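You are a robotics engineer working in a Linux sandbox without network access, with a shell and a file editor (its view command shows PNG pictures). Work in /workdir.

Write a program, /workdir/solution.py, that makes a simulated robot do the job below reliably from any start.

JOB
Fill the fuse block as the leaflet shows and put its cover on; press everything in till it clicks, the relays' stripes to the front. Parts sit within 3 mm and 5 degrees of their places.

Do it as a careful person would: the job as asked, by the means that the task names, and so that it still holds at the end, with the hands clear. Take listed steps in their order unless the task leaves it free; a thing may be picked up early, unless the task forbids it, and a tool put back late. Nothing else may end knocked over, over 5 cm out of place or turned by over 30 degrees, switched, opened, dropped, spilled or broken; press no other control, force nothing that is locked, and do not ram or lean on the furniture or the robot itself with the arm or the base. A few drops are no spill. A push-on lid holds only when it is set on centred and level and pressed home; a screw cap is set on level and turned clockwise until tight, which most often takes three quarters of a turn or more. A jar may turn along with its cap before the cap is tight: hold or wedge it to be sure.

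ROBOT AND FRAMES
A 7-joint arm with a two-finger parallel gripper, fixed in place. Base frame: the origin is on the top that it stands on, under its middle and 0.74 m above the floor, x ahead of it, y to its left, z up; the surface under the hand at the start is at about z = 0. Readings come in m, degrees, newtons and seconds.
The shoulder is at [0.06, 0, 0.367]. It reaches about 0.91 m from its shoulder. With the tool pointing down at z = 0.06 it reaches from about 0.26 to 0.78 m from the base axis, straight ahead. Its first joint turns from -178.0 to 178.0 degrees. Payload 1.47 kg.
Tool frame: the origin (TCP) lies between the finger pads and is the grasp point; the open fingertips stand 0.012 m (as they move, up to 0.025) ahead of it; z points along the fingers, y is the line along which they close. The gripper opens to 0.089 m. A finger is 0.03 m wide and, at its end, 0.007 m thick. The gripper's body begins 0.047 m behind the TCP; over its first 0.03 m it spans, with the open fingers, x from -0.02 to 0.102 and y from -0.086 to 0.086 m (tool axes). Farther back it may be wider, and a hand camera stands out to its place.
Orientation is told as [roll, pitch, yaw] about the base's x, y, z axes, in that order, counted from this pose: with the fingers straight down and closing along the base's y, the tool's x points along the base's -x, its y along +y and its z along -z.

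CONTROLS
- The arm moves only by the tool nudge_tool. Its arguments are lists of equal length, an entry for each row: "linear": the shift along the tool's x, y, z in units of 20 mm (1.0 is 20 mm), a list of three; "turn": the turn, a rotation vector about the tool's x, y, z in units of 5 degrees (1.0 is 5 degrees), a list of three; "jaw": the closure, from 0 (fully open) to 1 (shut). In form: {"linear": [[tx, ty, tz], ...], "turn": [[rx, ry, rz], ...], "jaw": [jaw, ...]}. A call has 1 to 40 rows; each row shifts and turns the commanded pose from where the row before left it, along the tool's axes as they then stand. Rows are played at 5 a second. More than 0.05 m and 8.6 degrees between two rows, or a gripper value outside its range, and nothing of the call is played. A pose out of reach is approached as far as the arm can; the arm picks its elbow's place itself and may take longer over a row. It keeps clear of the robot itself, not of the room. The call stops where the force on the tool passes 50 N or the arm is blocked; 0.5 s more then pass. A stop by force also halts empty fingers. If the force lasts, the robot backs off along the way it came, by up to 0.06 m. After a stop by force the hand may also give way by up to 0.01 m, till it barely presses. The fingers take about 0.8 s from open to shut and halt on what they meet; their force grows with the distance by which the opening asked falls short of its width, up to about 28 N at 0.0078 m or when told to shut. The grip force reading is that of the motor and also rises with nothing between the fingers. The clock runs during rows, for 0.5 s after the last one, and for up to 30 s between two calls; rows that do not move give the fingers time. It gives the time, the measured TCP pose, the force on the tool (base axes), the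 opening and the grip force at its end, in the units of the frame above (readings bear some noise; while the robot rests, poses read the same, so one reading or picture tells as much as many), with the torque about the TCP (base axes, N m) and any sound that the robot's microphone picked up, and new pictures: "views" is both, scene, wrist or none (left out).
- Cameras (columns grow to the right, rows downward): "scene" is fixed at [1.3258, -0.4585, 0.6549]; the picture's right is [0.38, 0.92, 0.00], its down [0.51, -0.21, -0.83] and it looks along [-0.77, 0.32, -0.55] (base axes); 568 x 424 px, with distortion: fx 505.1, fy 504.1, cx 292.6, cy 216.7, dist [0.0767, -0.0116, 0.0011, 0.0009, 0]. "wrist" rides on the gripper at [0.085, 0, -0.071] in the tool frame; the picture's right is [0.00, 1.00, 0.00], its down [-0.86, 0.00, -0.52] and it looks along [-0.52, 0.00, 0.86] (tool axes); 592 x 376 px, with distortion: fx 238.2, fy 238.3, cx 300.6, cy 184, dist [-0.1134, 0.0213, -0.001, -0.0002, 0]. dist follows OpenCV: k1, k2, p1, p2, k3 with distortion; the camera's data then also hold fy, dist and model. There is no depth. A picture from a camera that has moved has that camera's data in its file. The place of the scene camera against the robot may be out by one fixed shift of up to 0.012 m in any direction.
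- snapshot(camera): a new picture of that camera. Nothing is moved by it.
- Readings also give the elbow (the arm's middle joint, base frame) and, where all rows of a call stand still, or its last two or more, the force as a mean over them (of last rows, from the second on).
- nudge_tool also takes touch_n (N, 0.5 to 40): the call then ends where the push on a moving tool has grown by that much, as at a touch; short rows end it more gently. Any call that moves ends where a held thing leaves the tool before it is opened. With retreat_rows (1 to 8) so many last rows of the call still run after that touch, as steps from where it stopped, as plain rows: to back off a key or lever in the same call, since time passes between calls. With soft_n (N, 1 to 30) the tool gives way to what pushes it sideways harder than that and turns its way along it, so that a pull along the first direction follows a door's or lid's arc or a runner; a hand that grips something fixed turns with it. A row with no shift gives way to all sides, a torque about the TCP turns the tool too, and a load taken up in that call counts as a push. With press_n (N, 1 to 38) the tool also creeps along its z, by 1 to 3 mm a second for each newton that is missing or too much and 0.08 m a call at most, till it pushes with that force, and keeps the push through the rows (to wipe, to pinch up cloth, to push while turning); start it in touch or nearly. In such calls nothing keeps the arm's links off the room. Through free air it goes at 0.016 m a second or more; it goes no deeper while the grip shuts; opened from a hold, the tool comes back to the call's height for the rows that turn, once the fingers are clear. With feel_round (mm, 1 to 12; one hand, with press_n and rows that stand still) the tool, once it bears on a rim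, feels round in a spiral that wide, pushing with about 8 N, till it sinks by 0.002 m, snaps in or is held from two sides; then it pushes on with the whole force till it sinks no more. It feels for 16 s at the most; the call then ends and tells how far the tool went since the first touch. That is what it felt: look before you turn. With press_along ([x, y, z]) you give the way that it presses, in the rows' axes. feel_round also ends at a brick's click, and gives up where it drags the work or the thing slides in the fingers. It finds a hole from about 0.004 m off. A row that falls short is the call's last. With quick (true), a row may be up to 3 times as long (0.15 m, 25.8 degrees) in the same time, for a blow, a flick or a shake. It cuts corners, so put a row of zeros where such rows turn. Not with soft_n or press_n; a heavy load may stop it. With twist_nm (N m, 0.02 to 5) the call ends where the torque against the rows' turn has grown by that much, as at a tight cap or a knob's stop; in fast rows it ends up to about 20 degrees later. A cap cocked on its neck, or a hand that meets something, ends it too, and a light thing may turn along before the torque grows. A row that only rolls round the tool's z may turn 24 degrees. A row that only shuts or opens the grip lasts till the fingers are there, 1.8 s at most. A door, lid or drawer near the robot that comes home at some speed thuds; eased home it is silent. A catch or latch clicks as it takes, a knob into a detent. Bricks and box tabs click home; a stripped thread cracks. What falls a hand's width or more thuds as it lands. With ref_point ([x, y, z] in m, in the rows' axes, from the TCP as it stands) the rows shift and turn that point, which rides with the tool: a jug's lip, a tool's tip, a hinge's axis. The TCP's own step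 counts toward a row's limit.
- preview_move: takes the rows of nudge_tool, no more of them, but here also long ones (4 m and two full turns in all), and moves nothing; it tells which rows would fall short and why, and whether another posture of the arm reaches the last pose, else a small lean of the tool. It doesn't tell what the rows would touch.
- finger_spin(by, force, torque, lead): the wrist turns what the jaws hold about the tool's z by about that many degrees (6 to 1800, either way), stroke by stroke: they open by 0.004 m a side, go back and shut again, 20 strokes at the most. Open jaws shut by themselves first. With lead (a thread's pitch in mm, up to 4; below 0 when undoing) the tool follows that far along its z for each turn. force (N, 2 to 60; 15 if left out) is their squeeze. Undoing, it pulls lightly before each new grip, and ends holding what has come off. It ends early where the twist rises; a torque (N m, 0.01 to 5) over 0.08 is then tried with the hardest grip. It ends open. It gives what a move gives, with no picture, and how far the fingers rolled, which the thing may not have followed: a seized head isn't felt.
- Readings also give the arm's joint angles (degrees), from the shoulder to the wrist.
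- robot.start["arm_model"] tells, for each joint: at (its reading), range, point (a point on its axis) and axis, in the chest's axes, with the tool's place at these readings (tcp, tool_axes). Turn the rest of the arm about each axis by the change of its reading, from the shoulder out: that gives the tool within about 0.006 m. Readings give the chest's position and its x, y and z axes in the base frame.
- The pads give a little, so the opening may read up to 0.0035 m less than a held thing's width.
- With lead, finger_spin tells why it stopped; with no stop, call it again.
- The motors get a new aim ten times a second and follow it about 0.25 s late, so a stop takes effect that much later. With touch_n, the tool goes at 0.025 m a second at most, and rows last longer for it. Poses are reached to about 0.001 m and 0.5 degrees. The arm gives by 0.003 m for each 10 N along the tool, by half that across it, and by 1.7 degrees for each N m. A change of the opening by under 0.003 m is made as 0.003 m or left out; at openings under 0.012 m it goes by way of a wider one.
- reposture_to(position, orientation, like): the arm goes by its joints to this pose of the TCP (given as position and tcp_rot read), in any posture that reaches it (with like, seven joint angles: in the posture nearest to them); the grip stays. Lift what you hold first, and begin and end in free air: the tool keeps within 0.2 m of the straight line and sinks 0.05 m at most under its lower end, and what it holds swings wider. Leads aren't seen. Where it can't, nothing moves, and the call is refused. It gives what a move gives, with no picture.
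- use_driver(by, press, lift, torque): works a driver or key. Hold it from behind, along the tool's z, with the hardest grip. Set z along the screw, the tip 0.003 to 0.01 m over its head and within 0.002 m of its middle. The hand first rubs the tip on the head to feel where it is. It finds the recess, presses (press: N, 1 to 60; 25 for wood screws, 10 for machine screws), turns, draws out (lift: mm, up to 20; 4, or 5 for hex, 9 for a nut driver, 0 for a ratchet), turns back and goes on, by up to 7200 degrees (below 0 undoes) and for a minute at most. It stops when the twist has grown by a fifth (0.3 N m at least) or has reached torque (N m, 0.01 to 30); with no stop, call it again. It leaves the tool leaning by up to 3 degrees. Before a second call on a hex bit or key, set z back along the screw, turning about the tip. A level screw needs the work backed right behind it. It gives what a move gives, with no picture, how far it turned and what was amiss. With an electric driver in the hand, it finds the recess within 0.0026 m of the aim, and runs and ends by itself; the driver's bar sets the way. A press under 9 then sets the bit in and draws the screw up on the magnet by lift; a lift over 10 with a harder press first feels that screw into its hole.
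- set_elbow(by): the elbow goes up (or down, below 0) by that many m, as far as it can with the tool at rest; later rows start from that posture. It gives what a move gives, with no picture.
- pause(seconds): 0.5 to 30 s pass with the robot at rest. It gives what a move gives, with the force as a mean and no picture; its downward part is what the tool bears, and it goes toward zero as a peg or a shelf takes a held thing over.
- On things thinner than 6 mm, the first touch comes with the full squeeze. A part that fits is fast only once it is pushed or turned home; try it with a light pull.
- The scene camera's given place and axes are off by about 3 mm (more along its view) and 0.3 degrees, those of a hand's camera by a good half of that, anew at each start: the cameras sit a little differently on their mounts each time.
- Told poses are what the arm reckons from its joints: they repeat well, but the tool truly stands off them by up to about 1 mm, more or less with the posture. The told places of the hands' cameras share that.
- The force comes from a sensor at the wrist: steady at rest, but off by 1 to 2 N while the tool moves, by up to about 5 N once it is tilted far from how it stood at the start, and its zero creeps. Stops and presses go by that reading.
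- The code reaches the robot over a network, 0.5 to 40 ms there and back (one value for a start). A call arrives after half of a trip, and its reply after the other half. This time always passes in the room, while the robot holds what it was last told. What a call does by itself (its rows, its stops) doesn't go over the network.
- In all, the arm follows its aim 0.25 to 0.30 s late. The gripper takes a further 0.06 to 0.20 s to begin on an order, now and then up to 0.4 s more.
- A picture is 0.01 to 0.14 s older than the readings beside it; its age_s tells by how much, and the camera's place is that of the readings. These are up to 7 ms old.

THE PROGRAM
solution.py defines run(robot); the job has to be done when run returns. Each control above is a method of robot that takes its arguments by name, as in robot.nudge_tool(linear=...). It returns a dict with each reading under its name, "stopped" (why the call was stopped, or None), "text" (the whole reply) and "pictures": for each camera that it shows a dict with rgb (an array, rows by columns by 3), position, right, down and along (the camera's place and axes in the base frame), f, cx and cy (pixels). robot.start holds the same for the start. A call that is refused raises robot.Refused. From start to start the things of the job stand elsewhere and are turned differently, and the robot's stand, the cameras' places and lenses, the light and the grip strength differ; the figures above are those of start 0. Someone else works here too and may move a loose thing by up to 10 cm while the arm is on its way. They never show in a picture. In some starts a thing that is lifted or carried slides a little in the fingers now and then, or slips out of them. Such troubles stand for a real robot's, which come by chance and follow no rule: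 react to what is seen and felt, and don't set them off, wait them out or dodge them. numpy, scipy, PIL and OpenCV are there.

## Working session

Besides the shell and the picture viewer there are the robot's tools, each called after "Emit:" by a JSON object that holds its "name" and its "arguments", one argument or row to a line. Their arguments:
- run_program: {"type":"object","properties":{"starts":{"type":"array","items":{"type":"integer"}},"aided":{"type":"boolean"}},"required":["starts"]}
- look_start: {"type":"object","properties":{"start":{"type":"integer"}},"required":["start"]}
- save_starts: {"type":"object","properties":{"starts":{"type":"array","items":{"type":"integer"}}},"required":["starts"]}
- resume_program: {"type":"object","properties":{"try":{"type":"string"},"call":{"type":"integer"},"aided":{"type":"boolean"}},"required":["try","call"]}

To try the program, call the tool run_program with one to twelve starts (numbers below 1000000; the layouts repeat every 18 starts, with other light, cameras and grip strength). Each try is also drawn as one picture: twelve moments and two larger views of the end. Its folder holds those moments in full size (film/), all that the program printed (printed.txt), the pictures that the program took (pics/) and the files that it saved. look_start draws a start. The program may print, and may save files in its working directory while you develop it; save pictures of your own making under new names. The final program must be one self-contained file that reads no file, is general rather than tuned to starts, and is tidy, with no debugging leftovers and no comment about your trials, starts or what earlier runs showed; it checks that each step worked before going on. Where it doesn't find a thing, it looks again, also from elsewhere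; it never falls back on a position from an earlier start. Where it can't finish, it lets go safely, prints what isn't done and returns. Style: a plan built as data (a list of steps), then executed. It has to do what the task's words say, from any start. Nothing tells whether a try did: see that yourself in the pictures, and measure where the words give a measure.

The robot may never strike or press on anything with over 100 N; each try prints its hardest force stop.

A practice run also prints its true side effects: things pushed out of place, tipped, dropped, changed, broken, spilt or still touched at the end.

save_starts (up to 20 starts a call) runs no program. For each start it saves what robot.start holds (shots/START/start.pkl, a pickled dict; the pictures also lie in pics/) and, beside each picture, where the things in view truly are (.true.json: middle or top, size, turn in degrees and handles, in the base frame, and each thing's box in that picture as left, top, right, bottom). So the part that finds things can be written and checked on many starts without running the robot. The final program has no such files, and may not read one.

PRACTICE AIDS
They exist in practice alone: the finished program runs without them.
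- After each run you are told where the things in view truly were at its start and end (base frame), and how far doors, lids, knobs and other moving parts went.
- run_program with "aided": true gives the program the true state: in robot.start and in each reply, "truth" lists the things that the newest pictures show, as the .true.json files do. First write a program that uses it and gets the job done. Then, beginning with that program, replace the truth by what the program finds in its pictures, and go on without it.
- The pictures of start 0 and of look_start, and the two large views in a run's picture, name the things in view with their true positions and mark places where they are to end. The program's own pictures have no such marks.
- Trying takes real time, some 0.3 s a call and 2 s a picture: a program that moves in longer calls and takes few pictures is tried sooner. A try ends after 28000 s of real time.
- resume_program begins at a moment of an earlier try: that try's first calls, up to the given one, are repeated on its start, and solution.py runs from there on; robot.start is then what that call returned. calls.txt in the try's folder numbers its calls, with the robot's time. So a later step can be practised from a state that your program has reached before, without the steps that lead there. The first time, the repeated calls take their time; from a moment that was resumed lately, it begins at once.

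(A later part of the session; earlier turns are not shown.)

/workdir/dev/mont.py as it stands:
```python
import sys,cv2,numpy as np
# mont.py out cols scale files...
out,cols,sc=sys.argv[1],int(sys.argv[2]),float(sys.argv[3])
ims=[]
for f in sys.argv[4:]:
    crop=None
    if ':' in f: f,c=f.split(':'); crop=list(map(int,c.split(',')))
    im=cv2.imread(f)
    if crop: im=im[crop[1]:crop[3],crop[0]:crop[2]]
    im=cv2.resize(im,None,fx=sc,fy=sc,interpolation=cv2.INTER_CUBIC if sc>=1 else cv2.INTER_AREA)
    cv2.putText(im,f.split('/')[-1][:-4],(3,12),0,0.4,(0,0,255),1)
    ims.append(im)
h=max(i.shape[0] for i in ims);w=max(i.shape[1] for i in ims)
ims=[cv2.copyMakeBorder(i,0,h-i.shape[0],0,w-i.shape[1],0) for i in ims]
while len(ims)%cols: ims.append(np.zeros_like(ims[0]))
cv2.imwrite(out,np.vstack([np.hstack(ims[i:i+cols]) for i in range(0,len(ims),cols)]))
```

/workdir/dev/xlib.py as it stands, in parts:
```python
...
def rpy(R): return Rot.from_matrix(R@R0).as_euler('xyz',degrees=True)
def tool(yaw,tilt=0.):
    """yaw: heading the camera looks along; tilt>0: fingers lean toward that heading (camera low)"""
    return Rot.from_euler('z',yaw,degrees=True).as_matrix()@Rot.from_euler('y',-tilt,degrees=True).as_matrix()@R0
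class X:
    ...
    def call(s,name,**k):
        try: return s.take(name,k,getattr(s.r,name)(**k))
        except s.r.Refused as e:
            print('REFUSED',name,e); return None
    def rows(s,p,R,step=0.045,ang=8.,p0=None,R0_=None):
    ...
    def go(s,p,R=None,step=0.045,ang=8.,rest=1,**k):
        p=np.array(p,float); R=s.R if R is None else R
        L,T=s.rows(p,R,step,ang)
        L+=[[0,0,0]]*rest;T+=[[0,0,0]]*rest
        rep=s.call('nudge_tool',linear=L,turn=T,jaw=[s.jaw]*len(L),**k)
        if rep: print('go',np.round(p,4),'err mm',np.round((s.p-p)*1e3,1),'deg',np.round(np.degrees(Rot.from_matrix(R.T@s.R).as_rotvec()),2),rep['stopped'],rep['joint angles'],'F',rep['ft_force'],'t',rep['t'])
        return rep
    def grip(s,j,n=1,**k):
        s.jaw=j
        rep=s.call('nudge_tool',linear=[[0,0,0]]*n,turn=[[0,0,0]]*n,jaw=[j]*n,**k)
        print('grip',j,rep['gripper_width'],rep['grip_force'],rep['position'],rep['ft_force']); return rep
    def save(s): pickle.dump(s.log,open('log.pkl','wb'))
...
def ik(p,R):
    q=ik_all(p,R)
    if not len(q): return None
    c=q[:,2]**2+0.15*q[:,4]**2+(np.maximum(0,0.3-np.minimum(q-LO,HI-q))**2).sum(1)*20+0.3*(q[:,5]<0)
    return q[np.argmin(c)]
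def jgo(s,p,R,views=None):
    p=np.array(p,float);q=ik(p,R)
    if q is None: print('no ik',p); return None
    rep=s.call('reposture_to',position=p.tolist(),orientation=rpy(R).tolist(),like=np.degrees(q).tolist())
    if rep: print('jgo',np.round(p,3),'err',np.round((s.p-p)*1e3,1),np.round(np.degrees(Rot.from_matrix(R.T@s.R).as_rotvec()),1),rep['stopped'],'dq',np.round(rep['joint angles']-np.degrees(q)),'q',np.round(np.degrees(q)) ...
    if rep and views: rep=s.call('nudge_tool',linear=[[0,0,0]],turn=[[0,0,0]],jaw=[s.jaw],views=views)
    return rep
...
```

View /workdir/v/a.png

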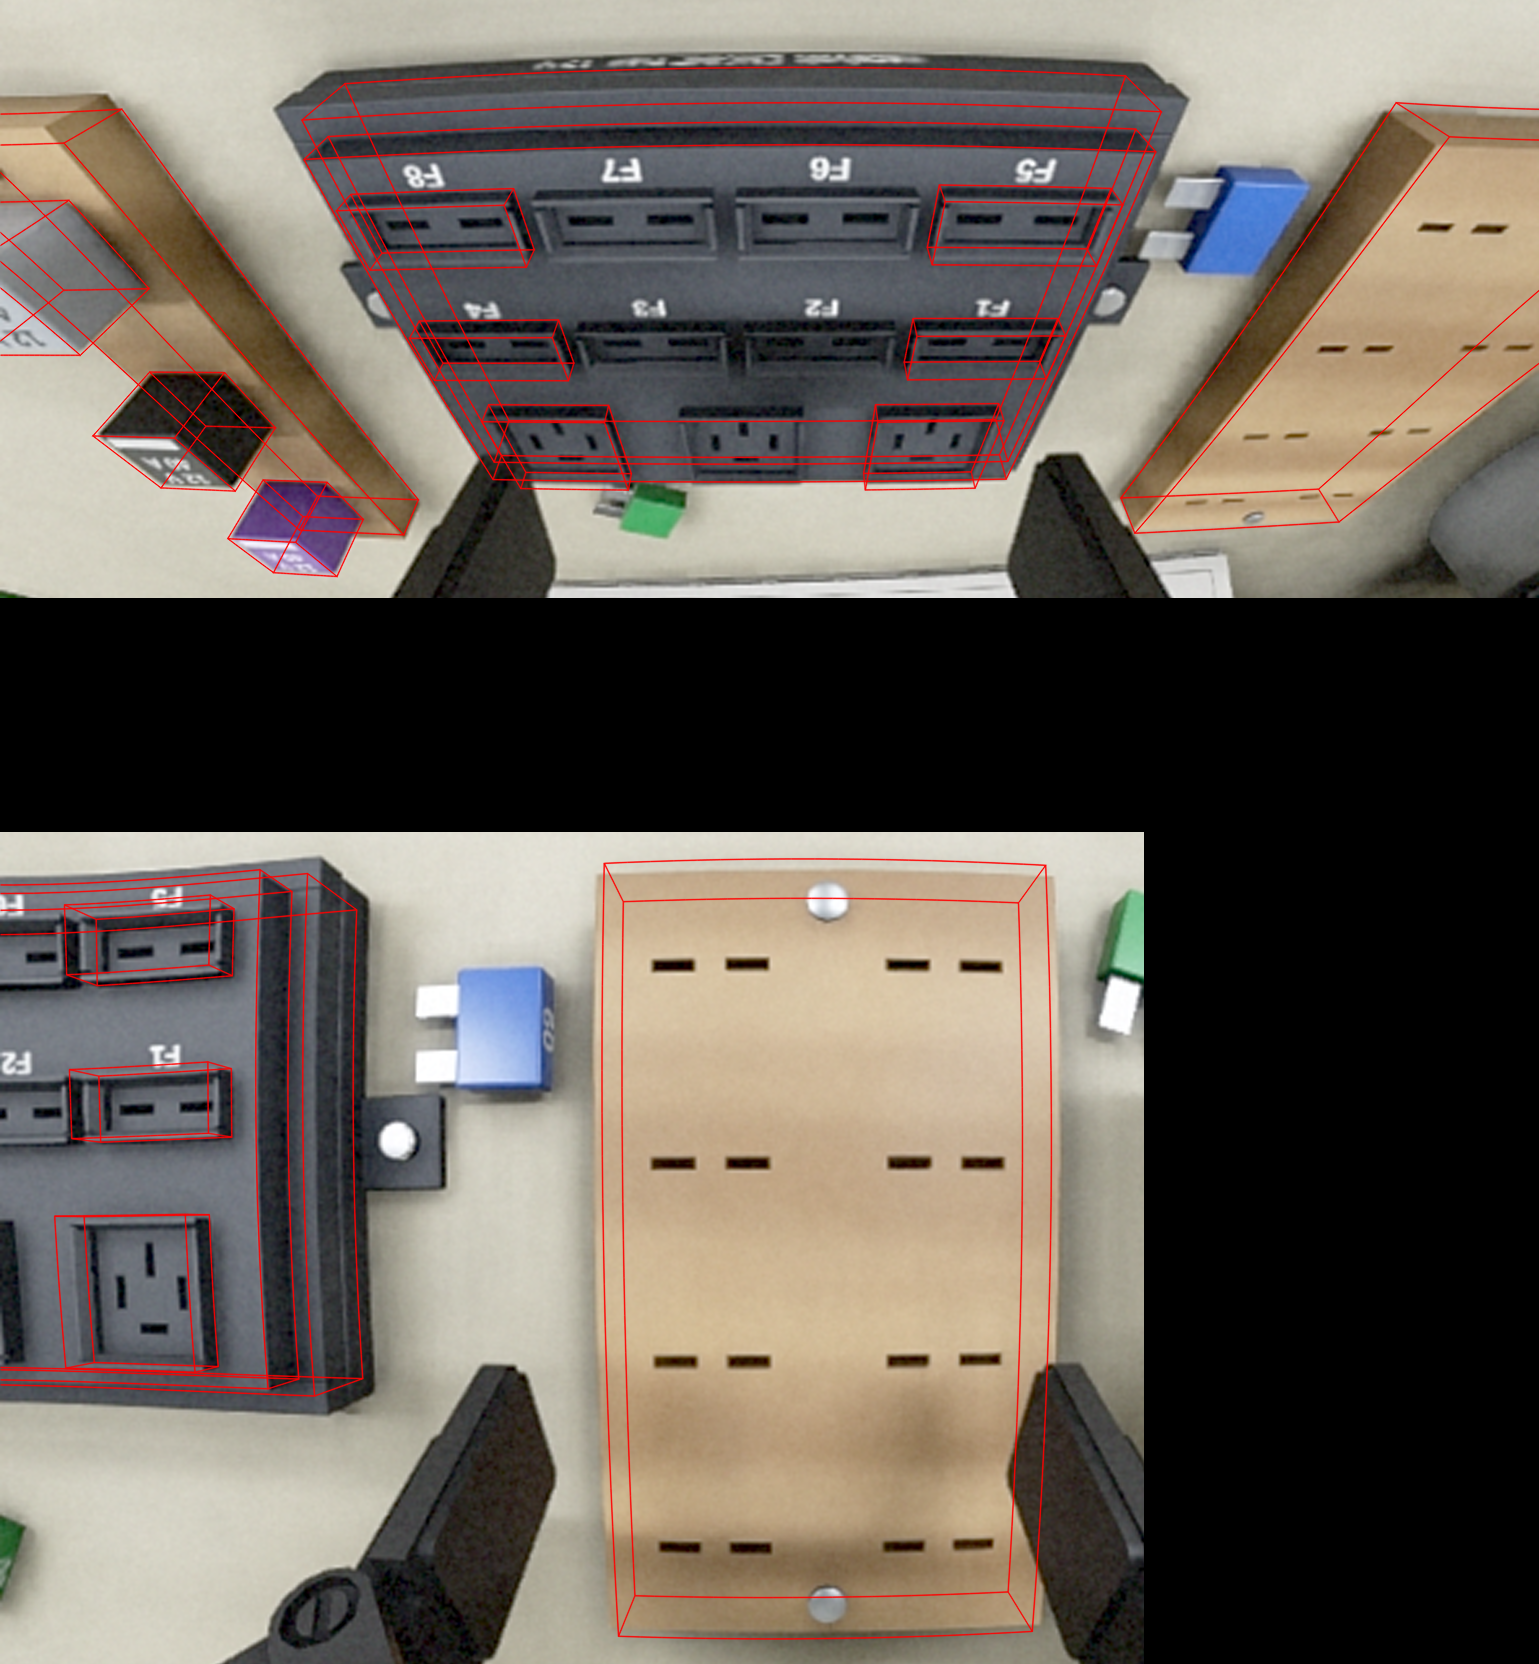

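View /workdir/v/b.png

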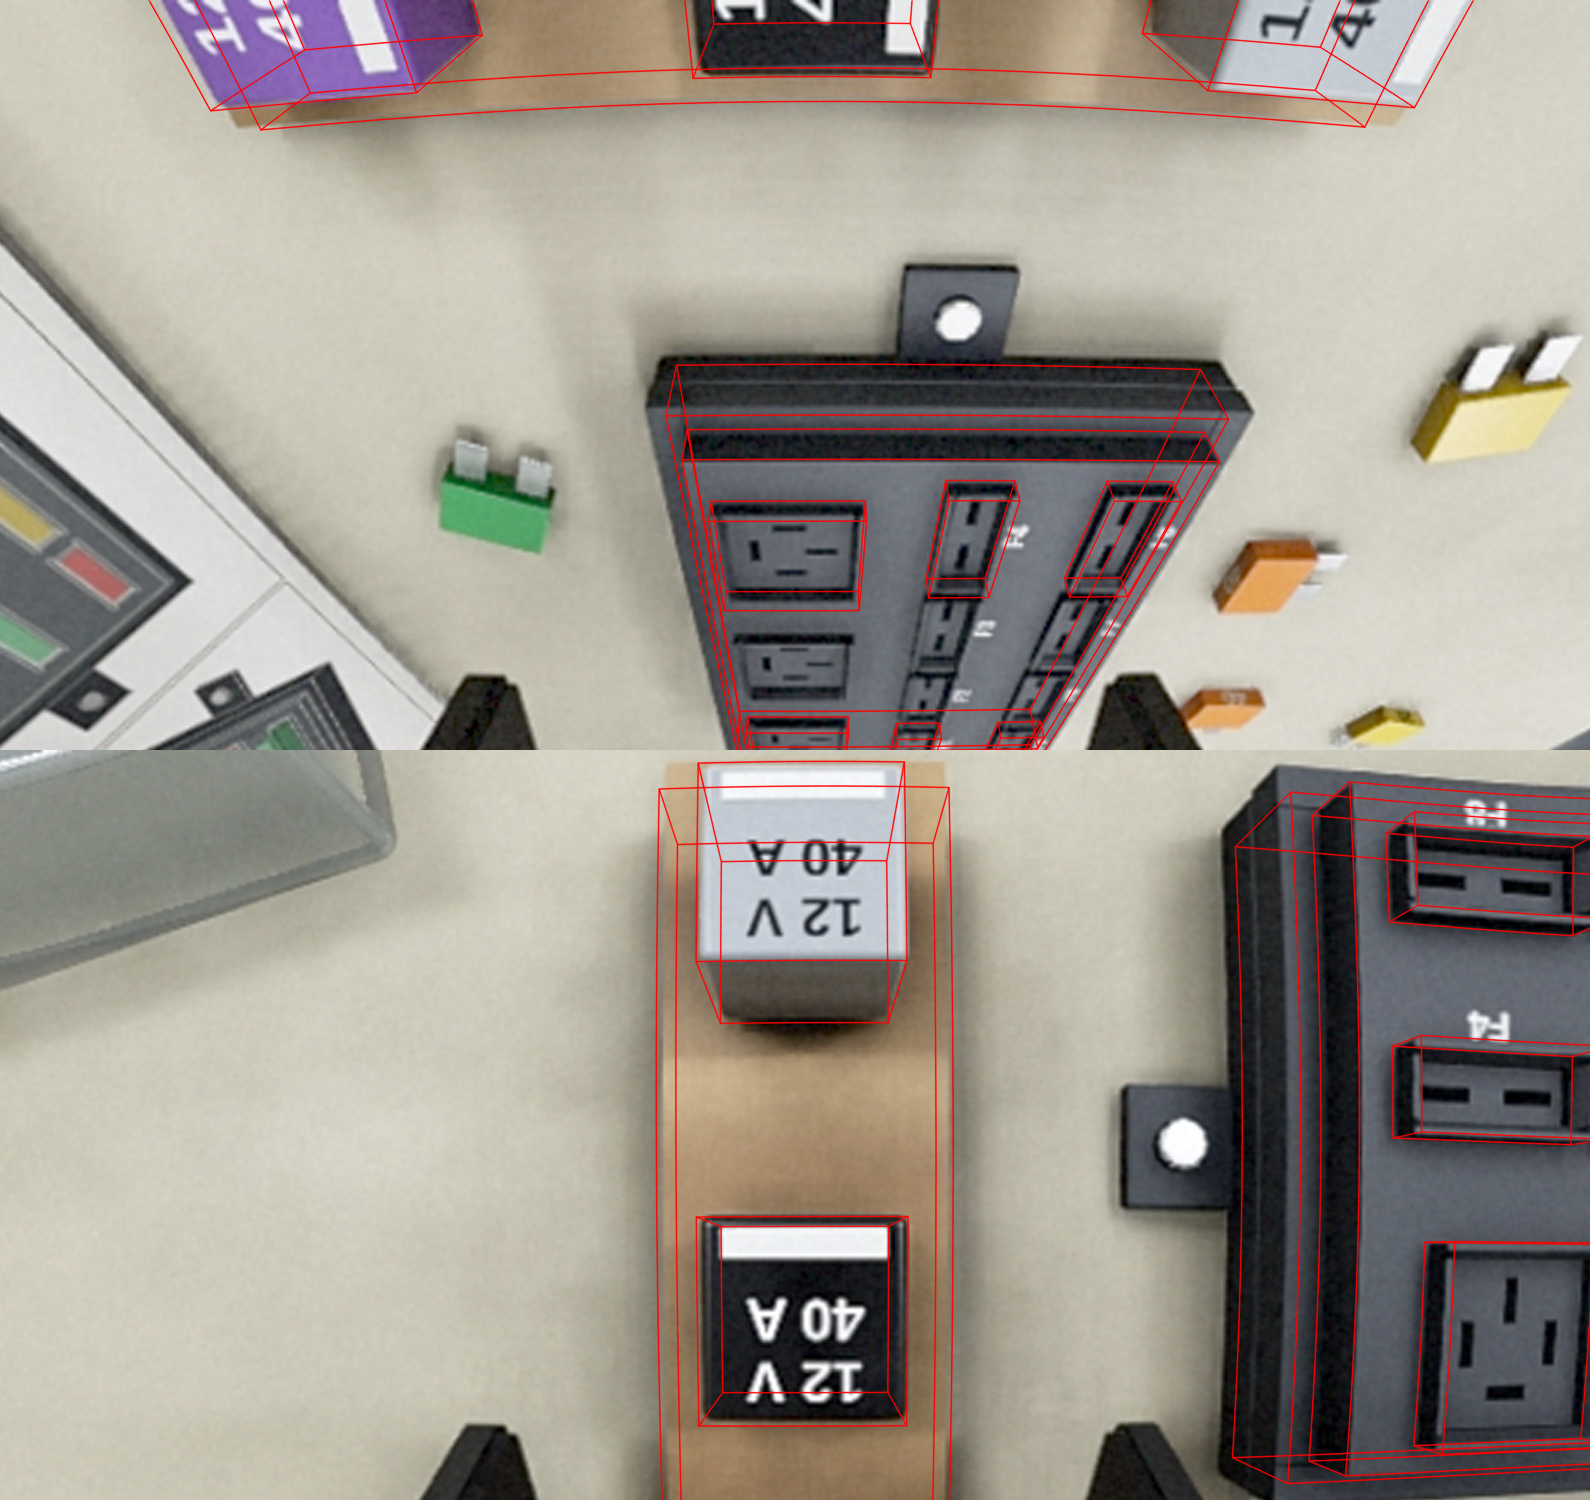

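```bash
cd /workdir; cat >> dev/xlib.py <<'EOF'
def mv(s,d,step=0.045,tag='',rest=0,**k):
    p=s.p+np.array(d,float);L,T=s.rows(p,s.R,step);L+=[[0,0,0]]*rest;T+=[[0,0,0]]*rest
    rep=s.call('nudge_tool',linear=L,turn=T,jaw=[s.jaw]*len(L),**k);show(rep,tag);return rep
def show(rep,tag):
    ex={k:v for k,v in rep.items() if k not in('stopped','text','t','position','tcp_rot','ft_force','torque','gripper_width','grip_force','joint angles','elbow','chest position','chest axes','pictures','truth','mean force') and 'joints allow' not in k}
    print(tag,np.round(np.array(rep['position'])*1e3,1).tolist(),rep['tcp_rot'],'F',rep['ft_force'],'T',rep['torque'],'w',rep['gripper_width'],'t',rep['t'],(rep['stopped'] or '')[:90],ex or '')
X.mv=mv
def J(w): return float(np.clip(1-w/0.089,0,1))
EOF
cat > dev/e3.py <<'EOF'
def run(robot):
    x=X(robot)
    try:
        x.jgo([0.58,-0.36,0.1],tool(90,0))
        for w in (0.089,0.04,0.029,0.0):
            x.grip(J(w)); x.go([0.58,-0.36,0.032]); r=x.mv([0,0,-0.03],0.002,'table w=%g'%w,touch_n=3); 
            if w==0.089: print(r['text'])
            x.mv([0,0,0.015])
        x.grip(J(0.036))
        for t in (30,55):
            x.mv([0,0,0.05]); x.jgo([0.58,-0.36,0.09],tool(180,-t) if 0 else tool(150,-t)); x.go([0.58,-0.36,0.037]); x.mv([0,0,-0.025],0.002,'table tilt %d'%t,touch_n=3,views='both')
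        x.mv([0,0,0.1]); x.jgo([0.6246,-0.1324,0.12],tool(90,0)); x.grip(J(0.042))
        x.go([0.6246,-0.1324,0.053],rest=2,views='wrist'); x.grip(1)
        for i in range(4): x.mv([0,0,0.004],0.002,'pull',rest=2)
        x.mv([0,0,0.04],rest=2,views='wrist')
        S=np.array([0.4496-0.054,-0.0647])
        x.go([*S,0.11]); x.go([*S,0.078],rest=2,views='both')
        x.mv([0,0,-0.022],0.002,'in',touch_n=3,views='wrist')
        for i in range(9):
            r=x.mv([0,0,-0.002],0.001,'push',rest=2)
            if r['ft_force'][2]>40: break
        x.grip(J(0.042)); x.mv([0,0,0.08],views='both')
    finally: x.save()
EOF
cat dev/xlib.py dev/e3.py > solution.py
```

```text
(no output)
```

Emit:
{"name": "run_program", "arguments": {
  "starts": [7]
}}

```text
start 7: the program ran to its end; ended at 73 s after 50 calls; force stops 0; side effects: none; picture: runs/005_start7/film.png
truly, at the start (base frame, m): blade fuse middle [0.499, 0.017, 0.004], turned -114.0 degrees; blade fuse middle [0.325, -0.127, 0.004], turned 89.0 degrees; blade fuse middle [0.336, -0.34, 0.004], turned 71.0 degrees; blade fuse middle [0.461, -0.221, 0.004], turned -179.0 degrees; blade fuse middle [0.239, -0.296, 0.004], turned -27.0 degrees; blade fuse middle [0.536, -0.243, 0.004], turned -77.0 degrees; blade fuse middle [0.36, -0.244, 0.004], turned 85.0 degrees; blade fuse middle [0.155, -0.141, 0.004], turned -16.0 degrees; plug-in relay middle [0.625, -0.132, 0.025], turned 0.0 degrees; plug-in relay middle [0.625, -0.008, 0.025], turned 0.0 degrees; plug-in relay middle [0.625, -0.07, 0.025], turned 0.0 degrees; fuse cover middle [0.788, -0.232, 0.03], turned 103.0 degrees
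truly, at the end (base frame, m): blade fuse middle [0.499, 0.017, 0.004], turned -114.0 degrees; blade fuse middle [0.325, -0.127, 0.004], turned 89.0 degrees; blade fuse middle [0.336, -0.34, 0.004], turned 71.0 degrees; blade fuse middle [0.461, -0.221, 0.004], turned -179.0 degrees; blade fuse middle [0.239, -0.296, 0.004], turned -27.0 degrees; blade fuse middle [0.536, -0.243, 0.004], turned -77.0 degrees; blade fuse middle [0.36, -0.244, 0.004], turned 85.0 degrees; blade fuse middle [0.155, -0.141, 0.004], turned -16.0 degrees; plug-in relay middle [0.396, -0.064, 0.035], turned 0.0 degrees; plug-in relay middle [0.625, -0.008, 0.025], turned 0.0 degrees; plug-in relay middle [0.625, -0.07, 0.025], turned 0.0 degrees; fuse cover middle [0.788, -0.232, 0.03], turned 103.0 degrees; leaflet middle [0.412, 0.186, 0.133], turned 4.0 degrees
8, -0.132, 0.1195] [0.2, 0.0, 0.1]
go [ 0.6246 -0.1324  0.053 ] err mm [-0.9 -0.4  0.5] deg [ 0.   0.1 -0. ] None [-12.2, 44.9, -1.1, 100.4, 1.5, 34.7, 75.7] F [-0.1, 0.0, 0.0] t 43.0
grip 1 0.0279 28.4 [0.6245, -0.1328, 0.054] [2.2, -0.5, -0.1]
pull [624.5, -132.7, 57.1] [-0.1, -0.1, 90.0] F [0.5, 0.0, -0.6] T [0.04, -0.07, 0.0] w 0.0279 t 45.5  
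pull [624.4, -132.9, 61.0] [-0.1, 0.0, 90.0] F [0.1, -0.1, -0.3] T [0.01, 0.0, 0.0] w 0.0279 t 47.1  
pull [624.1, -133.1, 65.1] [-0.1, 0.0, 90.0] F [0.0, 0.1, -0.4] T [-0.01, 0.0, 0.0] w 0.0279 t 48.7  
pull [624.0, -132.9, 69.3] [-0.1, 0.0, 90.0] F [0.1, -0.1, -0.6] T [0.02, 0.0, 0.0] w 0.0279 t 50.3  
 [624.3, -133.5, 109.6] [-0.1, 0.0, 90.0] F [0.3, -0.1, -0.3] T [0.01, 0.02, 0.0] w 0.0279 t 51.4  
go [ 0.3956 -0.0647  0.11  ] err mm [-0.4  0.5 -0.6] deg [-0.  -0.1  0. ] None [-7.8, 5.2, -2.9, 155.5, 1.1, 19.2, 78.3] F [0.2, -0.2, -0.4] t 53.4
go [ 0.3956 -0.0647  0.078 ] err mm [0.  0.2 0.6] deg [0. 0. 0.] None [-8.0, 12.4, -2.3, 154.8, 2.6, 12.7, 77.1] F [0.0, -0.1, -0.2] t 54.6
in [396.0, -64.9, 72.8] [-0.1, 0.0, 90.0] F [0.4, -0.4, 0.1] T [-0.06, 0.02, 0.0] w 0.0279 t 56.1 stopped in row 5: the force on the tool changed by as much as was asked; the commanded pos {'stopped in row 5': "the force on the tool changed by as much as was asked; the commanded pose now lies on the row's line, as far along as the tool got"}
push [395.9, -64.7, 72.2] [-0.1, -0.1, 90.0] F [-0.3, -0.4, 2.9] T [0.03, 0.05, 0.01] w 0.0279 t 57.6  
push [396.1, -64.9, 71.2] [0.0, -0.1, 90.0] F [-1.3, -0.2, 5.9] T [0.03, 0.08, 0.01] w 0.0279 t 59.2  
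push [396.2, -65.0, 69.4] [0.0, -0.1, 90.0] F [-2.3, -0.1, 8.5] T [0.05, 0.1, 0.0] w 0.0279 t 60.8  
push [396.3, -65.0, 69.0] [0.1, -0.1, 90.0] F [-3.1, 0.2, 11.8] T [0.05, 0.2, 0.0] w 0.0279 t 62.4  
push [396.4, -64.9, 68.1] [0.1, -0.1, 90.0] F [-4.6, 0.6, 16.1] T [0.05, 0.26, 0.01] w 0.0279 t 63.9  
push [396.4, -64.9, 67.8] [0.0, -0.1, 90.0] F [-5.0, 0.2, 19.5] T [0.03, 0.28, 0.01] w 0.0279 t 65.5  
push [396.4, -65.1, 67.1] [0.1, -0.1, 90.0] F [-6.4, 0.3, 24.1] T [0.07, 0.33, 0.01] w 0.0279 t 67.1  
push [396.5, -64.8, 63.2] [0.0, 0.0, 90.0] F [-4.4, 0.3, 19.4] T [-0.03, 0.29, 0.0] w 0.0279 t 68.7  {'heard': 'snap'}
push [396.5, -64.7, 63.1] [0.0, 0.1, 90.0] F [-6.5, 0.8, 25.3] T [-0.1, 0.34, 0.01] w 0.0279 t 70.2  
grip 0.5280898876404494 0.042 0.1 [0.3963, -0.0646, 0.063] [0.4, 0.0, 0.1]
 [395.7, -64.7, 134.5] [-0.1, 0.2, 90.0] F [0.3, 0.0, 0.2] T [-0.01, 0.03, 0.01] w 0.042 t 72.8
```

```bash
cd /workdir; cut -c1-230 $(ls -d runs/* | tail -1)/printed.txt
```

```text
jgo [ 0.58 -0.36  0.1 ] err [ 0.6 -0.2  0.2] [ 0.   0.1 -0.2] None dq [ 1.  0. -1. -0.  1.  0. -1.] q [-34.  48.  -1.  85.   1.  47.  55.] t 2.2
grip 0.0 0.0888 0.1 [0.5801, -0.3599, 0.1002] [0.0, 0.1, 0.1]
go [ 0.58  -0.36   0.032] err mm [-0.7  0.2 -0.7] deg [0. 0. 0.] None [-33.4, 56.2, -1.6, 82.9, 2.1, 40.9, 54.0] F [0.0, 0.2, -0.2] t 4.2
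table w=0.089 [580.0, -360.1, 13.1] [-0.1, 0.0, 90.1] F [0.2, -0.1, 0.6] T [-0.01, 0.01, 0.0] w 0.0888 t 7.0 stopped in row 11: the force on the tool changed by as much as was asked; the commanded po {'stopped in row 11': "the for
t: 7.0
position: [0.58, -0.3601, 0.0131]
tcp_rot: [-0.1, 0.0, 90.1]
ft_force: [0.2, -0.1, 0.6]
torque: [-0.01, 0.01, 0.0]
gripper_width: 0.0888
grip_force: 0.6
joint angles: [-33.4, 58.8, -1.7, 81.5, 2.2, 39.6, 53.9]
elbow: [0.2911, -0.1542, 0.4739]
joints allow a turn about the tool's z of: [140.0, -260.0]
chest position: [-0.0, -0.0001, 0.3671]
chest axes: [[1.0, 0.0, 0.0], [0.0, 1.0, 0.0], [0.0, 0.0, 1.0]]
stopped in row 11: the force on the tool changed by as much as was asked; the commanded pose now lies on the row's line, as far along as the tool got
 [579.6, -359.8, 27.4] [-0.1, 0.0, 90.1] F [0.3, 0.0, -0.1] T [0.0, 0.04, -0.01] w 0.0888 t 7.8  
grip 0.550561797752809 0.04 0.0 [0.5796, -0.3601, 0.0278] [0.1, -0.1, 0.2]
go [ 0.58  -0.36   0.032] err mm [-0.2 -0.4  0.2] deg [0. 0. 0.] None [-33.3, 56.3, -1.8, 82.7, 2.3, 41.0, 53.9] F [0.1, -0.1, 0.1] t 10.1
table w=0.04 [580.2, -360.3, 24.9] [-0.1, 0.0, 90.1] F [0.2, -0.1, 0.3] T [-0.02, 0.0, 0.0] w 0.04 t 11.8 stopped in row 6: the force on the tool changed by as much as was asked; the commanded pos {'stopped in row 6': "the force o
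 [580.0, -360.2, 39.4] [-0.1, 0.0, 90.1] F [0.1, 0.0, 0.2] T [0.0, 0.01, 0.0] w 0.04 t 12.7  
grip 0.6741573033707865 0.0293 0.0 [0.5801, -0.3602, 0.0395] [0.1, 0.2, 0.1]
go [ 0.58  -0.36   0.032] err mm [ 0.2 -0.2  0.1] deg [0. 0. 0.] None [-33.2, 56.3, -2.0, 82.6, 2.5, 41.1, 53.8] F [0.4, 0.1, 0.1] t 15.1
table w=0.029 [580.2, -360.1, 25.8] [-0.1, 0.0, 90.1] F [0.1, 0.0, 0.4] T [0.01, 0.0, -0.01] w 0.0293 t 16.7 stopped in row 6: the force on the tool changed by as much as was asked; the commanded pos {'stopped in row 6': "the forc
 [580.1, -359.8, 40.3] [-0.1, 0.0, 90.1] F [-0.1, 0.1, 0.3] T [0.0, -0.01, 0.0] w 0.0293 t 17.6  
grip 1.0 0.0 22.3 [0.5802, -0.3599, 0.0405] [0.0, -0.1, 0.0]
go [ 0.58  -0.36   0.032] err mm [-0.2  0.   0.7] deg [0. 0. 0.] None [-33.0, 56.2, -2.1, 82.8, 2.7, 41.0, 53.6] F [0.1, -0.1, 0.0] t 19.8
table w=0 [580.0, -359.8, 25.3] [-0.1, 0.0, 90.1] F [-0.1, 0.1, 0.4] T [-0.03, -0.02, 0.0] w 0.0 t 21.5 stopped in row 6: the force on the tool changed by as much as was asked; the commanded pos {'stopped in row 6': "the force on 
 [580.0, -359.4, 39.7] [0.0, 0.0, 90.1] F [0.0, 0.0, -0.3] T [0.0, -0.02, -0.01] w 0.0 t 22.3  
grip 0.5955056179775281 0.036 0.0 [0.5804, -0.3597, 0.0401] [0.2, 0.0, 0.0]
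 [579.1, -359.1, 89.6] [-0.1, 0.0, 90.1] F [0.1, 0.0, -0.1] T [-0.01, 0.0, 0.0] w 0.036 t 24.4  
jgo [ 0.58 -0.36  0.09] err [-0.1 -0.1 -0.2] [-0.  -0.2  0.1] None dq [-1. -0.  1.  1. -4. -1.  3.] q [-27.  43.  -2. 107.  65.   0. -63.] t 27.4
go [ 0.58  -0.36   0.037] err mm [0.1 0.3 0.6] deg [ 0.   0.2 -0. ] None [-37.9, 52.1, 12.3, 102.4, 63.1, -9.3, -67.8] F [-0.3, -0.1, 0.8] t 28.6
table tilt 30 [580.0, -359.6, 29.4] [0.0, 30.0, 149.9] F [-0.1, -0.2, 1.0] T [0.03, -0.01, 0.02] w 0.036 t 30.3 stopped in row 6: the force on the tool changed by as much as was asked; the commanded pos {'stopped in row 6': "the f
 [580.3, -359.3, 78.8] [0.0, 29.9, 149.9] F [-0.2, -0.1, 0.5] T [0.02, 0.01, 0.02] w 0.036 t 31.3  
jgo [ 0.58 -0.36  0.09] err [-0.2 -0.4 -0.6] [-0.1  0.2  0.1] None dq [ 0.  0. -0. -0. -0. -0.  0.] q [-38.  54.   0. 119.  -9. -48.   1.] t 33.5
go [ 0.58  -0.36   0.037] err mm [0.  0.9 0.2] deg [ 0.1 -0.  -0. ] None [-37.8, 63.3, 0.1, 112.6, -8.1, -51.1, 0.7] F [0.1, -0.1, 1.8] t 34.7
table tilt 55 [580.0, -359.2, 27.1] [-0.1, 55.2, 149.8] F [-0.3, 0.0, 2.2] T [0.06, 0.13, 0.07] w 0.036 t 36.8 stopped in row 8: the force on the tool changed by as much as was asked; the commanded pos {'stopped in row 8': "the fo
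 [580.3, -359.4, 127.3] [-0.1, 55.0, 149.9] F [-0.1, -0.3, 1.4] T [0.06, 0.11, 0.08] w 0.036 t 38.2  
jgo [ 0.625 -0.132  0.12 ] err [0.4 0.5 0.7] [ 0.1 -0.  -0. ] None dq [ 1. -0. -1.  0.  1. -0. -1.] q [-13.  37.   0. 101.  -0.  42.  77.] t 40.6
grip 0.5280898876404494 0.042 0.1 [0.6248, -0.132, 0.1195] [0.2, 0.0, 0.1]
go [ 0.6246 -0.1324  0.053 ] err mm [-0.9 -0.4  0.5] deg [ 0.   0.1 -0. ] None [-12.2, 44.9, -1.1, 100.4, 1.5, 34.7, 75.7] F [-0.1, 0.0, 0.0] t 43.0
grip 1 0.0279 28.4 [0.6245, -0.1328, 0.054] [2.2, -0.5, -0.1]
pull [624.5, -132.7, 57.1] [-0.1, -0.1, 90.0] F [0.5, 0.0, -0.6] T [0.04, -0.07, 0.0] w 0.0279 t 45.5  
pull [624.4, -132.9, 61.0] [-0.1, 0.0, 90.0] F [0.1, -0.1, -0.3] T [0.01, 0.0, 0.0] w 0.0279 t 47.1  
pull [624.1, -133.1, 65.1] [-0.1, 0.0, 90.0] F [0.0, 0.1, -0.4] T [-0.01, 0.0, 0.0] w 0.0279 t 48.7  
pull [624.0, -132.9, 69.3] [-0.1, 0.0, 90.0] F [0.1, -0.1, -0.6] T [0.02, 0.0, 0.0] w 0.0279 t 50.3  
 [624.3, -133.5, 109.6] [-0.1, 0.0, 90.0] F [0.3, -0.1, -0.3] T [0.01, 0.02, 0.0] w 0.0279 t 51.4  
go [ 0.3956 -0.0647  0.11  ] err mm [-0.4  0.5 -0.6] deg [-0.  -0.1  0. ] None [-7.8, 5.2, -2.9, 155.5, 1.1, 19.2, 78.3] F [0.2, -0.2, -0.4] t 53.4
go [ 0.3956 -0.0647  0.078 ] err mm [0.  0.2 0.6] deg [0. 0. 0.] None [-8.0, 12.4, -2.3, 154.8, 2.6, 12.7, 77.1] F [0.0, -0.1, -0.2] t 54.6
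in [396.0, -64.9, 72.8] [-0.1, 0.0, 90.0] F [0.4, -0.4, 0.1] T [-0.06, 0.02, 0.0] w 0.0279 t 56.1 stopped in row 5: the force on the tool changed by as much as was asked; the commanded pos {'stopped in row 5': "the force on the to
push [395.9, -64.7, 72.2] [-0.1, -0.1, 90.0] F [-0.3, -0.4, 2.9] T [0.03, 0.05, 0.01] w 0.0279 t 57.6  
push [396.1, -64.9, 71.2] [0.0, -0.1, 90.0] F [-1.3, -0.2, 5.9] T [0.03, 0.08, 0.01] w 0.0279 t 59.2  
push [396.2, -65.0, 69.4] [0.0, -0.1, 90.0] F [-2.3, -0.1, 8.5] T [0.05, 0.1, 0.0] w 0.0279 t 60.8  
push [396.3, -65.0, 69.0] [0.1, -0.1, 90.0] F [-3.1, 0.2, 11.8] T [0.05, 0.2, 0.0] w 0.0279 t 62.4  
push [396.4, -64.9, 68.1] [0.1, -0.1, 90.0] F [-4.6, 0.6, 16.1] T [0.05, 0.26, 0.01] w 0.0279 t 63.9  
push [396.4, -64.9, 67.8] [0.0, -0.1, 90.0] F [-5.0, 0.2, 19.5] T [0.03, 0.28, 0.01] w 0.0279 t 65.5  
push [396.4, -65.1, 67.1] [0.1, -0.1, 90.0] F [-6.4, 0.3, 24.1] T [0.07, 0.33, 0.01] w 0.0279 t 67.1  
push [396.5, -64.8, 63.2] [0.0, 0.0, 90.0] F [-4.4, 0.3, 19.4] T [-0.03, 0.29, 0.0] w 0.0279 t 68.7  {'heard': 'snap'}
push [396.5, -64.7, 63.1] [0.0, 0.1, 90.0] F [-6.5, 0.8, 25.3] T [-0.1, 0.34, 0.01] w 0.0279 t 70.2  
grip 0.5280898876404494 0.042 0.1 [0.3963, -0.0646, 0.063] [0.4, 0.0, 0.1]
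 [395.7, -64.7, 134.5] [-0.1, 0.2, 90.0] F [0.3, 0.0, 0.2] T [-0.01, 0.03, 0.01] w 0.042 t 72.8  
```

```bash
cd /workdir; python3 - <<'EOF'
s=open('dev/xlib.py').read()
s+='''
import builtins
_F=open('out.txt','w')
def print(*a): builtins.print(*a,file=_F,flush=True)
def show(rep,tag):
    print(tag,np.round(np.array(rep['position'])*1e3,1).tolist(),rep['tcp_rot'],'F',rep['ft_force'],'w',rep['gripper_width'],(rep['stopped'] or '')[:40],rep.get('heard',''))
def cgo(s,p,R=None,step=0.045,ang=8.,rest=1,tag=None,**k):
    if not hasattr(s,'cp'): s.cp,s.cR=s.p,s.R
    p=np.array(p,float);R=s.cR if R is None else R
    L,T=s.rows(p,R,step,ang,s.cp,s.cR);L+=[[0,0,0]]*rest;T+=[[0,0,0]]*rest
    rep=s.call('nudge_tool',linear=L,turn=T,jaw=[s.jaw]*len(L),**k)
    if rep['stopped']: s.cp,s.cR=s.p,R
    else: s.cp,s.cR=p,R
    if tag is not None: show(rep,tag+' e=%s'%np.round((s.p-p)*1e3,1).tolist())
    return rep
def cmv(s,d,step=0.045,tag=None,rest=1,**k): return cgo(s,s.cp+np.array(d,float),None,step,rest=rest,tag=tag,**k)
def cj(s,p,R):
    p=np.array(p,float);q=ik(p,R)
    rep=s.call('reposture_to',position=p.tolist(),orientation=rpy(R).tolist(),like=np.degrees(q).tolist())
    s.cp,s.cR=p,R
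    if rep is None or rep['stopped']: print('cj trouble',rep and rep['stopped']);raise SystemExit
    return rep
X.cgo=cgo;X.cmv=cmv;X.cj=cj
def tipz(w): return 0.012+math.sqrt(0.055**2-(w/2-0.009)**2)-0.042
'''
open('dev/xlib.py','w').write(s)
EOF
cat > dev/e4.py <<'EOF'
def pickfuse(x,c,head,th=55,a0=0.004):
    a=np.array([math.cos(math.radians(head)),math.sin(math.radians(head)),0]);R=tool(head+180,-th)
    corner=np.array([*c,0.002])+(a0-0.01715)*a;p=corner-R@[-0.015,0,tipz(0.029)]
    x.cj(p+[0,0,0.1],R);x.grip(J(0.042));x.cgo(p+[0,0,0.03],views='wrist');x.cgo(p,step=0.01,tag='down',views='wrist');x.grip(1,n=2)
    H=x.R.T@(np.array([*c,0.00545])-0.01715*a-x.p)
    x.cmv([0,0,0.1],views='wrist',tag='up');return H
def run(robot):
    x=X(robot)
    try:
        for c,head,S,th in (([0.536,-0.243],13,[0.4496+0.02,-0.1067],55),([0.461,-0.221],-89,[0.4496+0.06,-0.1067],55)):
            H=pickfuse(x,c,head,th)
            R=tool(90,90-th);p=np.array([*S,0.0506])-R@H;print('seat',p)
            x.cj(p+[0,0,0.09],R);x.cgo(p+[0,0,0.018],rest=2,views='both',tag='over')
            x.cmv([0,0,-0.018],0.002,'in',touch_n=3,views='wrist')
            for i in range(14):
                r=x.cmv([0,0,-0.0015],0.001,'push',rest=2)
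                if r['ft_force'][2]>30 or r.get('heard'): break
            x.grip(J(0.0335),n=2,views='wrist');x.cmv([0,0,0.08],views='both',tag='off')
    finally: x.save()
EOF
cat dev/xlib.py dev/e4.py > solution.py
```

```text
(no output)
```

Emit:
{"name": "run_program", "arguments": {
  "starts": [7]
}}

```text
start 7: the program ran to its end; ended at 76 s after 45 calls; force stops 0; side effects: none; picture: runs/006_start7/film.png
truly, at the start (base frame, m): blade fuse middle [0.499, 0.017, 0.004], turned -114.0 degrees; blade fuse middle [0.325, -0.127, 0.004], turned 89.0 degrees; blade fuse middle [0.336, -0.34, 0.004], turned 71.0 degrees; blade fuse middle [0.461, -0.221, 0.004], turned -179.0 degrees; blade fuse middle [0.239, -0.296, 0.004], turned -27.0 degrees; blade fuse middle [0.536, -0.243, 0.004], turned -77.0 degrees; blade fuse middle [0.36, -0.244, 0.004], turned 85.0 degrees; blade fuse middle [0.155, -0.141, 0.004], turned -16.0 degrees; plug-in relay middle [0.625, -0.132, 0.025], turned 0.0 degrees; plug-in relay middle [0.625, -0.008, 0.025], turned 0.0 degrees; plug-in relay middle [0.625, -0.07, 0.025], turned 0.0 degrees; fuse cover middle [0.788, -0.232, 0.03], turned 103.0 degrees
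truly, at the end (base frame, m): blade fuse middle [0.499, 0.017, 0.004], turned -114.0 degrees; blade fuse middle [0.325, -0.127, 0.004], turned 89.0 degrees; blade fuse middle [0.336, -0.34, 0.004], turned 71.0 degrees; blade fuse middle [0.511, -0.106, 0.037], turned -180.0 degrees; blade fuse middle [0.239, -0.296, 0.004], turned -27.0 degrees; blade fuse middle [0.609, -0.235, 0.004], turned -79.0 degrees; blade fuse middle [0.36, -0.244, 0.004], turned 85.0 degrees; blade fuse middle [0.155, -0.141, 0.004], turned -16.0 degrees; plug-in relay middle [0.625, -0.132, 0.025], turned 0.0 degrees; plug-in relay middle [0.625, -0.008, 0.025], turned 0.0 degrees; plug-in relay middle [0.625, -0.07, 0.025], turned 0.0 degrees; fuse cover middle [0.788, -0.232, 0.03], turned 103.0 degrees; leaflet middle [0.412, 0.186, 0.133], turned 4.0 degrees
```

```bash
cd /workdir; D=$(ls -d runs/* | tail -1); cut -c1-200 $D/out.txt; ls $D/pics | grep png | tr '\n' ' '
```

```text
grip 0.5280898876404494 0.042 0.1 [0.5122, -0.2484, 0.1286] [0.0, 0.5, 1.3]
down e=[-0.1, 0.2, 0.0] [511.7, -248.4, 28.5] [0.4, 55.0, -166.7] F [-0.1, 0.1, 1.1] w 0.042  
grip 1 0.0 22.7 [0.5117, -0.2482, 0.0284] [0.0, 0.1, 1.2]
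up e=[-0.1, 0.4, -0.1] [511.7, -248.2, 128.4] [0.4, 54.9, -166.7] F [0.0, 0.2, 1.1] w 0.0  
seat [ 0.46990397 -0.12965149  0.05829687]
over e=[-0.0, 0.2, 0.0] [469.9, -129.5, 76.3] [0.0, -35.1, 90.3] F [0.2, 0.5, 0.0] w 0.0  
in e=[-0.3, 0.2, 0.6] [469.6, -129.5, 58.9] [0.0, -35.1, 90.2] F [0.2, 0.3, 0.0] w 0.0  
push e=[-0.4, 0.3, 1.0] [469.5, -129.4, 57.8] [0.0, -35.1, 90.3] F [0.2, 0.3, 0.2] w 0.0  
push e=[-0.4, 0.1, 1.7] [469.5, -129.6, 57.0] [0.0, -35.1, 90.3] F [-0.8, 0.8, 3.0] w 0.0  
push e=[-0.4, 0.1, 3.2] [469.5, -129.6, 57.0] [0.1, -35.1, 90.2] F [-1.8, 1.0, 5.8] w 0.0  
push e=[-0.4, 0.1, 4.7] [469.5, -129.6, 57.0] [0.2, -35.1, 90.2] F [-4.6, 0.6, 11.5] w 0.0  
push e=[-0.4, -0.0, 6.2] [469.5, -129.7, 57.0] [0.1, -35.2, 90.2] F [-4.8, 1.9, 14.1] w 0.0  
push e=[-0.3, -0.0, 7.7] [469.6, -129.7, 57.0] [0.3, -35.2, 90.2] F [-7.5, 1.7, 19.8] w 0.0  
push e=[-0.3, -0.0, 9.1] [469.6, -129.7, 56.9] [0.3, -35.3, 90.2] F [-8.5, 1.9, 22.6] w 0.0  
push e=[-0.2, -0.0, 10.6] [469.7, -129.7, 56.9] [0.3, -35.3, 90.2] F [-10.3, 2.7, 28.0] w 0.0  
push e=[-0.2, -0.0, 12.1] [469.7, -129.7, 56.9] [0.4, -35.4, 90.2] F [-11.3, 3.0, 30.6] w 0.0  
grip 0.6235955056179775 0.0328 0.0 [0.4694, -0.1301, 0.0575] [-0.7, 0.2, 1.7]
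off e=[0.2, 0.8, 1.2] [470.1, -128.9, 126.0] [-0.2, -35.1, 90.0] F [0.3, 0.3, 0.0] w 0.0328  
grip 0.5280898876404494 0.042 0.1 [0.461, -0.1963, 0.1288] [0.3, -0.4, 1.2]
down e=[0.2, 0.9, -0.1] [460.8, -195.3, 28.4] [-0.1, 54.9, 90.9] F [1.0, 1.2, 1.8] w 0.042  
grip 1 0.0293 27.8 [0.4604, -0.1955, 0.0285] [0.2, -0.4, 1.6]
up e=[-0.3, 0.1, -0.4] [460.3, -196.1, 128.1] [-0.1, 54.9, 90.9] F [0.5, -0.7, 1.2] w 0.0293  
seat [ 0.50941596 -0.12970593  0.05907657]
over e=[-0.3, 0.3, -0.2] [509.1, -129.4, 76.9] [-0.2, -34.9, 90.2] F [0.2, 0.2, 0.2] w 0.0293  
in e=[0.3, 0.0, 10.4] [509.7, -129.7, 69.5] [-0.2, -34.9, 90.2] F [0.2, 0.2, 0.6] w 0.0293 stopped in row 6: the force on the tool  
push e=[0.1, 0.0, 1.5] [509.8, -129.7, 69.5] [-0.2, -35.1, 90.2] F [-0.4, 0.4, 2.7] w 0.0293  
push e=[0.0, 0.0, 2.7] [509.7, -129.7, 69.2] [-0.3, -35.0, 90.3] F [0.4, -0.1, 4.0] w 0.0293  
push e=[0.1, -0.2, 3.7] [509.8, -129.9, 68.7] [-0.3, -35.2, 90.3] F [-0.4, 0.4, 6.5] w 0.0293  
push e=[0.3, -0.1, 4.2] [510.0, -129.8, 67.7] [-0.3, -35.3, 90.3] F [-1.1, 0.5, 8.9] w 0.0293  
push e=[0.5, -0.3, 3.6] [510.2, -130.0, 65.6] [-0.3, -35.2, 90.3] F [-0.7, 0.5, 7.8] w 0.0293  
push e=[0.5, -0.3, 4.9] [510.2, -130.0, 65.4] [-0.2, -35.3, 90.3] F [-1.0, 0.6, 9.0] w 0.0293  
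push e=[0.9, -0.7, 6.1] [510.6, -130.4, 65.1] [-0.2, -35.4, 90.3] F [-2.4, 0.9, 12.2] w 0.0293  
push e=[0.9, -0.4, 6.8] [510.6, -130.1, 64.3] [-0.1, -35.6, 90.3] F [-4.2, 1.3, 16.3] w 0.0293  
push e=[0.9, -0.5, 8.0] [510.6, -130.2, 64.0] [-0.2, -35.7, 90.4] F [-3.5, 1.1, 18.0] w 0.0293  
push e=[1.2, -0.9, 9.2] [510.9, -130.6, 63.7] [-0.3, -35.7, 90.4] F [-3.9, 1.2, 19.9] w 0.0293  
push e=[1.5, -1.1, 10.3] [511.2, -130.8, 63.3] [-0.3, -35.8, 90.5] F [-5.0, 1.3, 22.3] w 0.0293  
push e=[1.6, -1.7, 11.2] [511.3, -131.4, 62.7] [-0.4, -35.9, 90.6] F [-6.2, 1.2, 24.3] w 0.0293  
push e=[1.8, -1.9, 12.3] [511.5, -131.6, 62.3] [-0.4, -35.8, 90.6] F [-6.4, 0.2, 26.1] w 0.0293  
push e=[1.9, -2.7, 12.7] [511.6, -132.4, 61.2] [-0.4, -35.9, 90.6] F [-7.0, 0.0, 27.6] w 0.0293  
grip 0.6235955056179775 0.0331 0.0 [0.5115, -0.1324, 0.0612] [0.1, 0.1, -0.2]
off e=[-0.2, 0.4, 0.9] [509.5, -129.3, 129.4] [0.0, -34.9, 89.7] F [0.2, 0.1, -0.3] w 0.0331  
000_scene.png 000_wrist.png 004_wrist.png 005_wrist.png 008_wrist.png 011_scene.png 011_wrist.png 012_wrist.png 024_wrist.png 026_scene.png 026_wrist.png 029_wrist.png 031_wrist.png 033_wrist.png 036_scene.png 036_wrist.png 037_wrist.png 055_wrist.png 057_scene.png 057_wrist.png 
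```

```bash
cd /workdir; P=runs/006_start7/pics; python3 dev/mont.py v/a.png 3 1.7 $P/004_wrist.png:150,90,450,350 $P/031_wrist.png:150,90,450,350 $P/033_wrist.png:150,90,450,350 $P/036_wrist.png:150,90,450,350 $P/055_wrist.png:150,90,450,350 $P/057_wrist.png:150,90,450,350 $P/036_scene.png:150,60,450,320 $P/057_scene.png:150,60,450,320 $P/029_wrist.png:150,90,450,350
```

```text
(no output)
```

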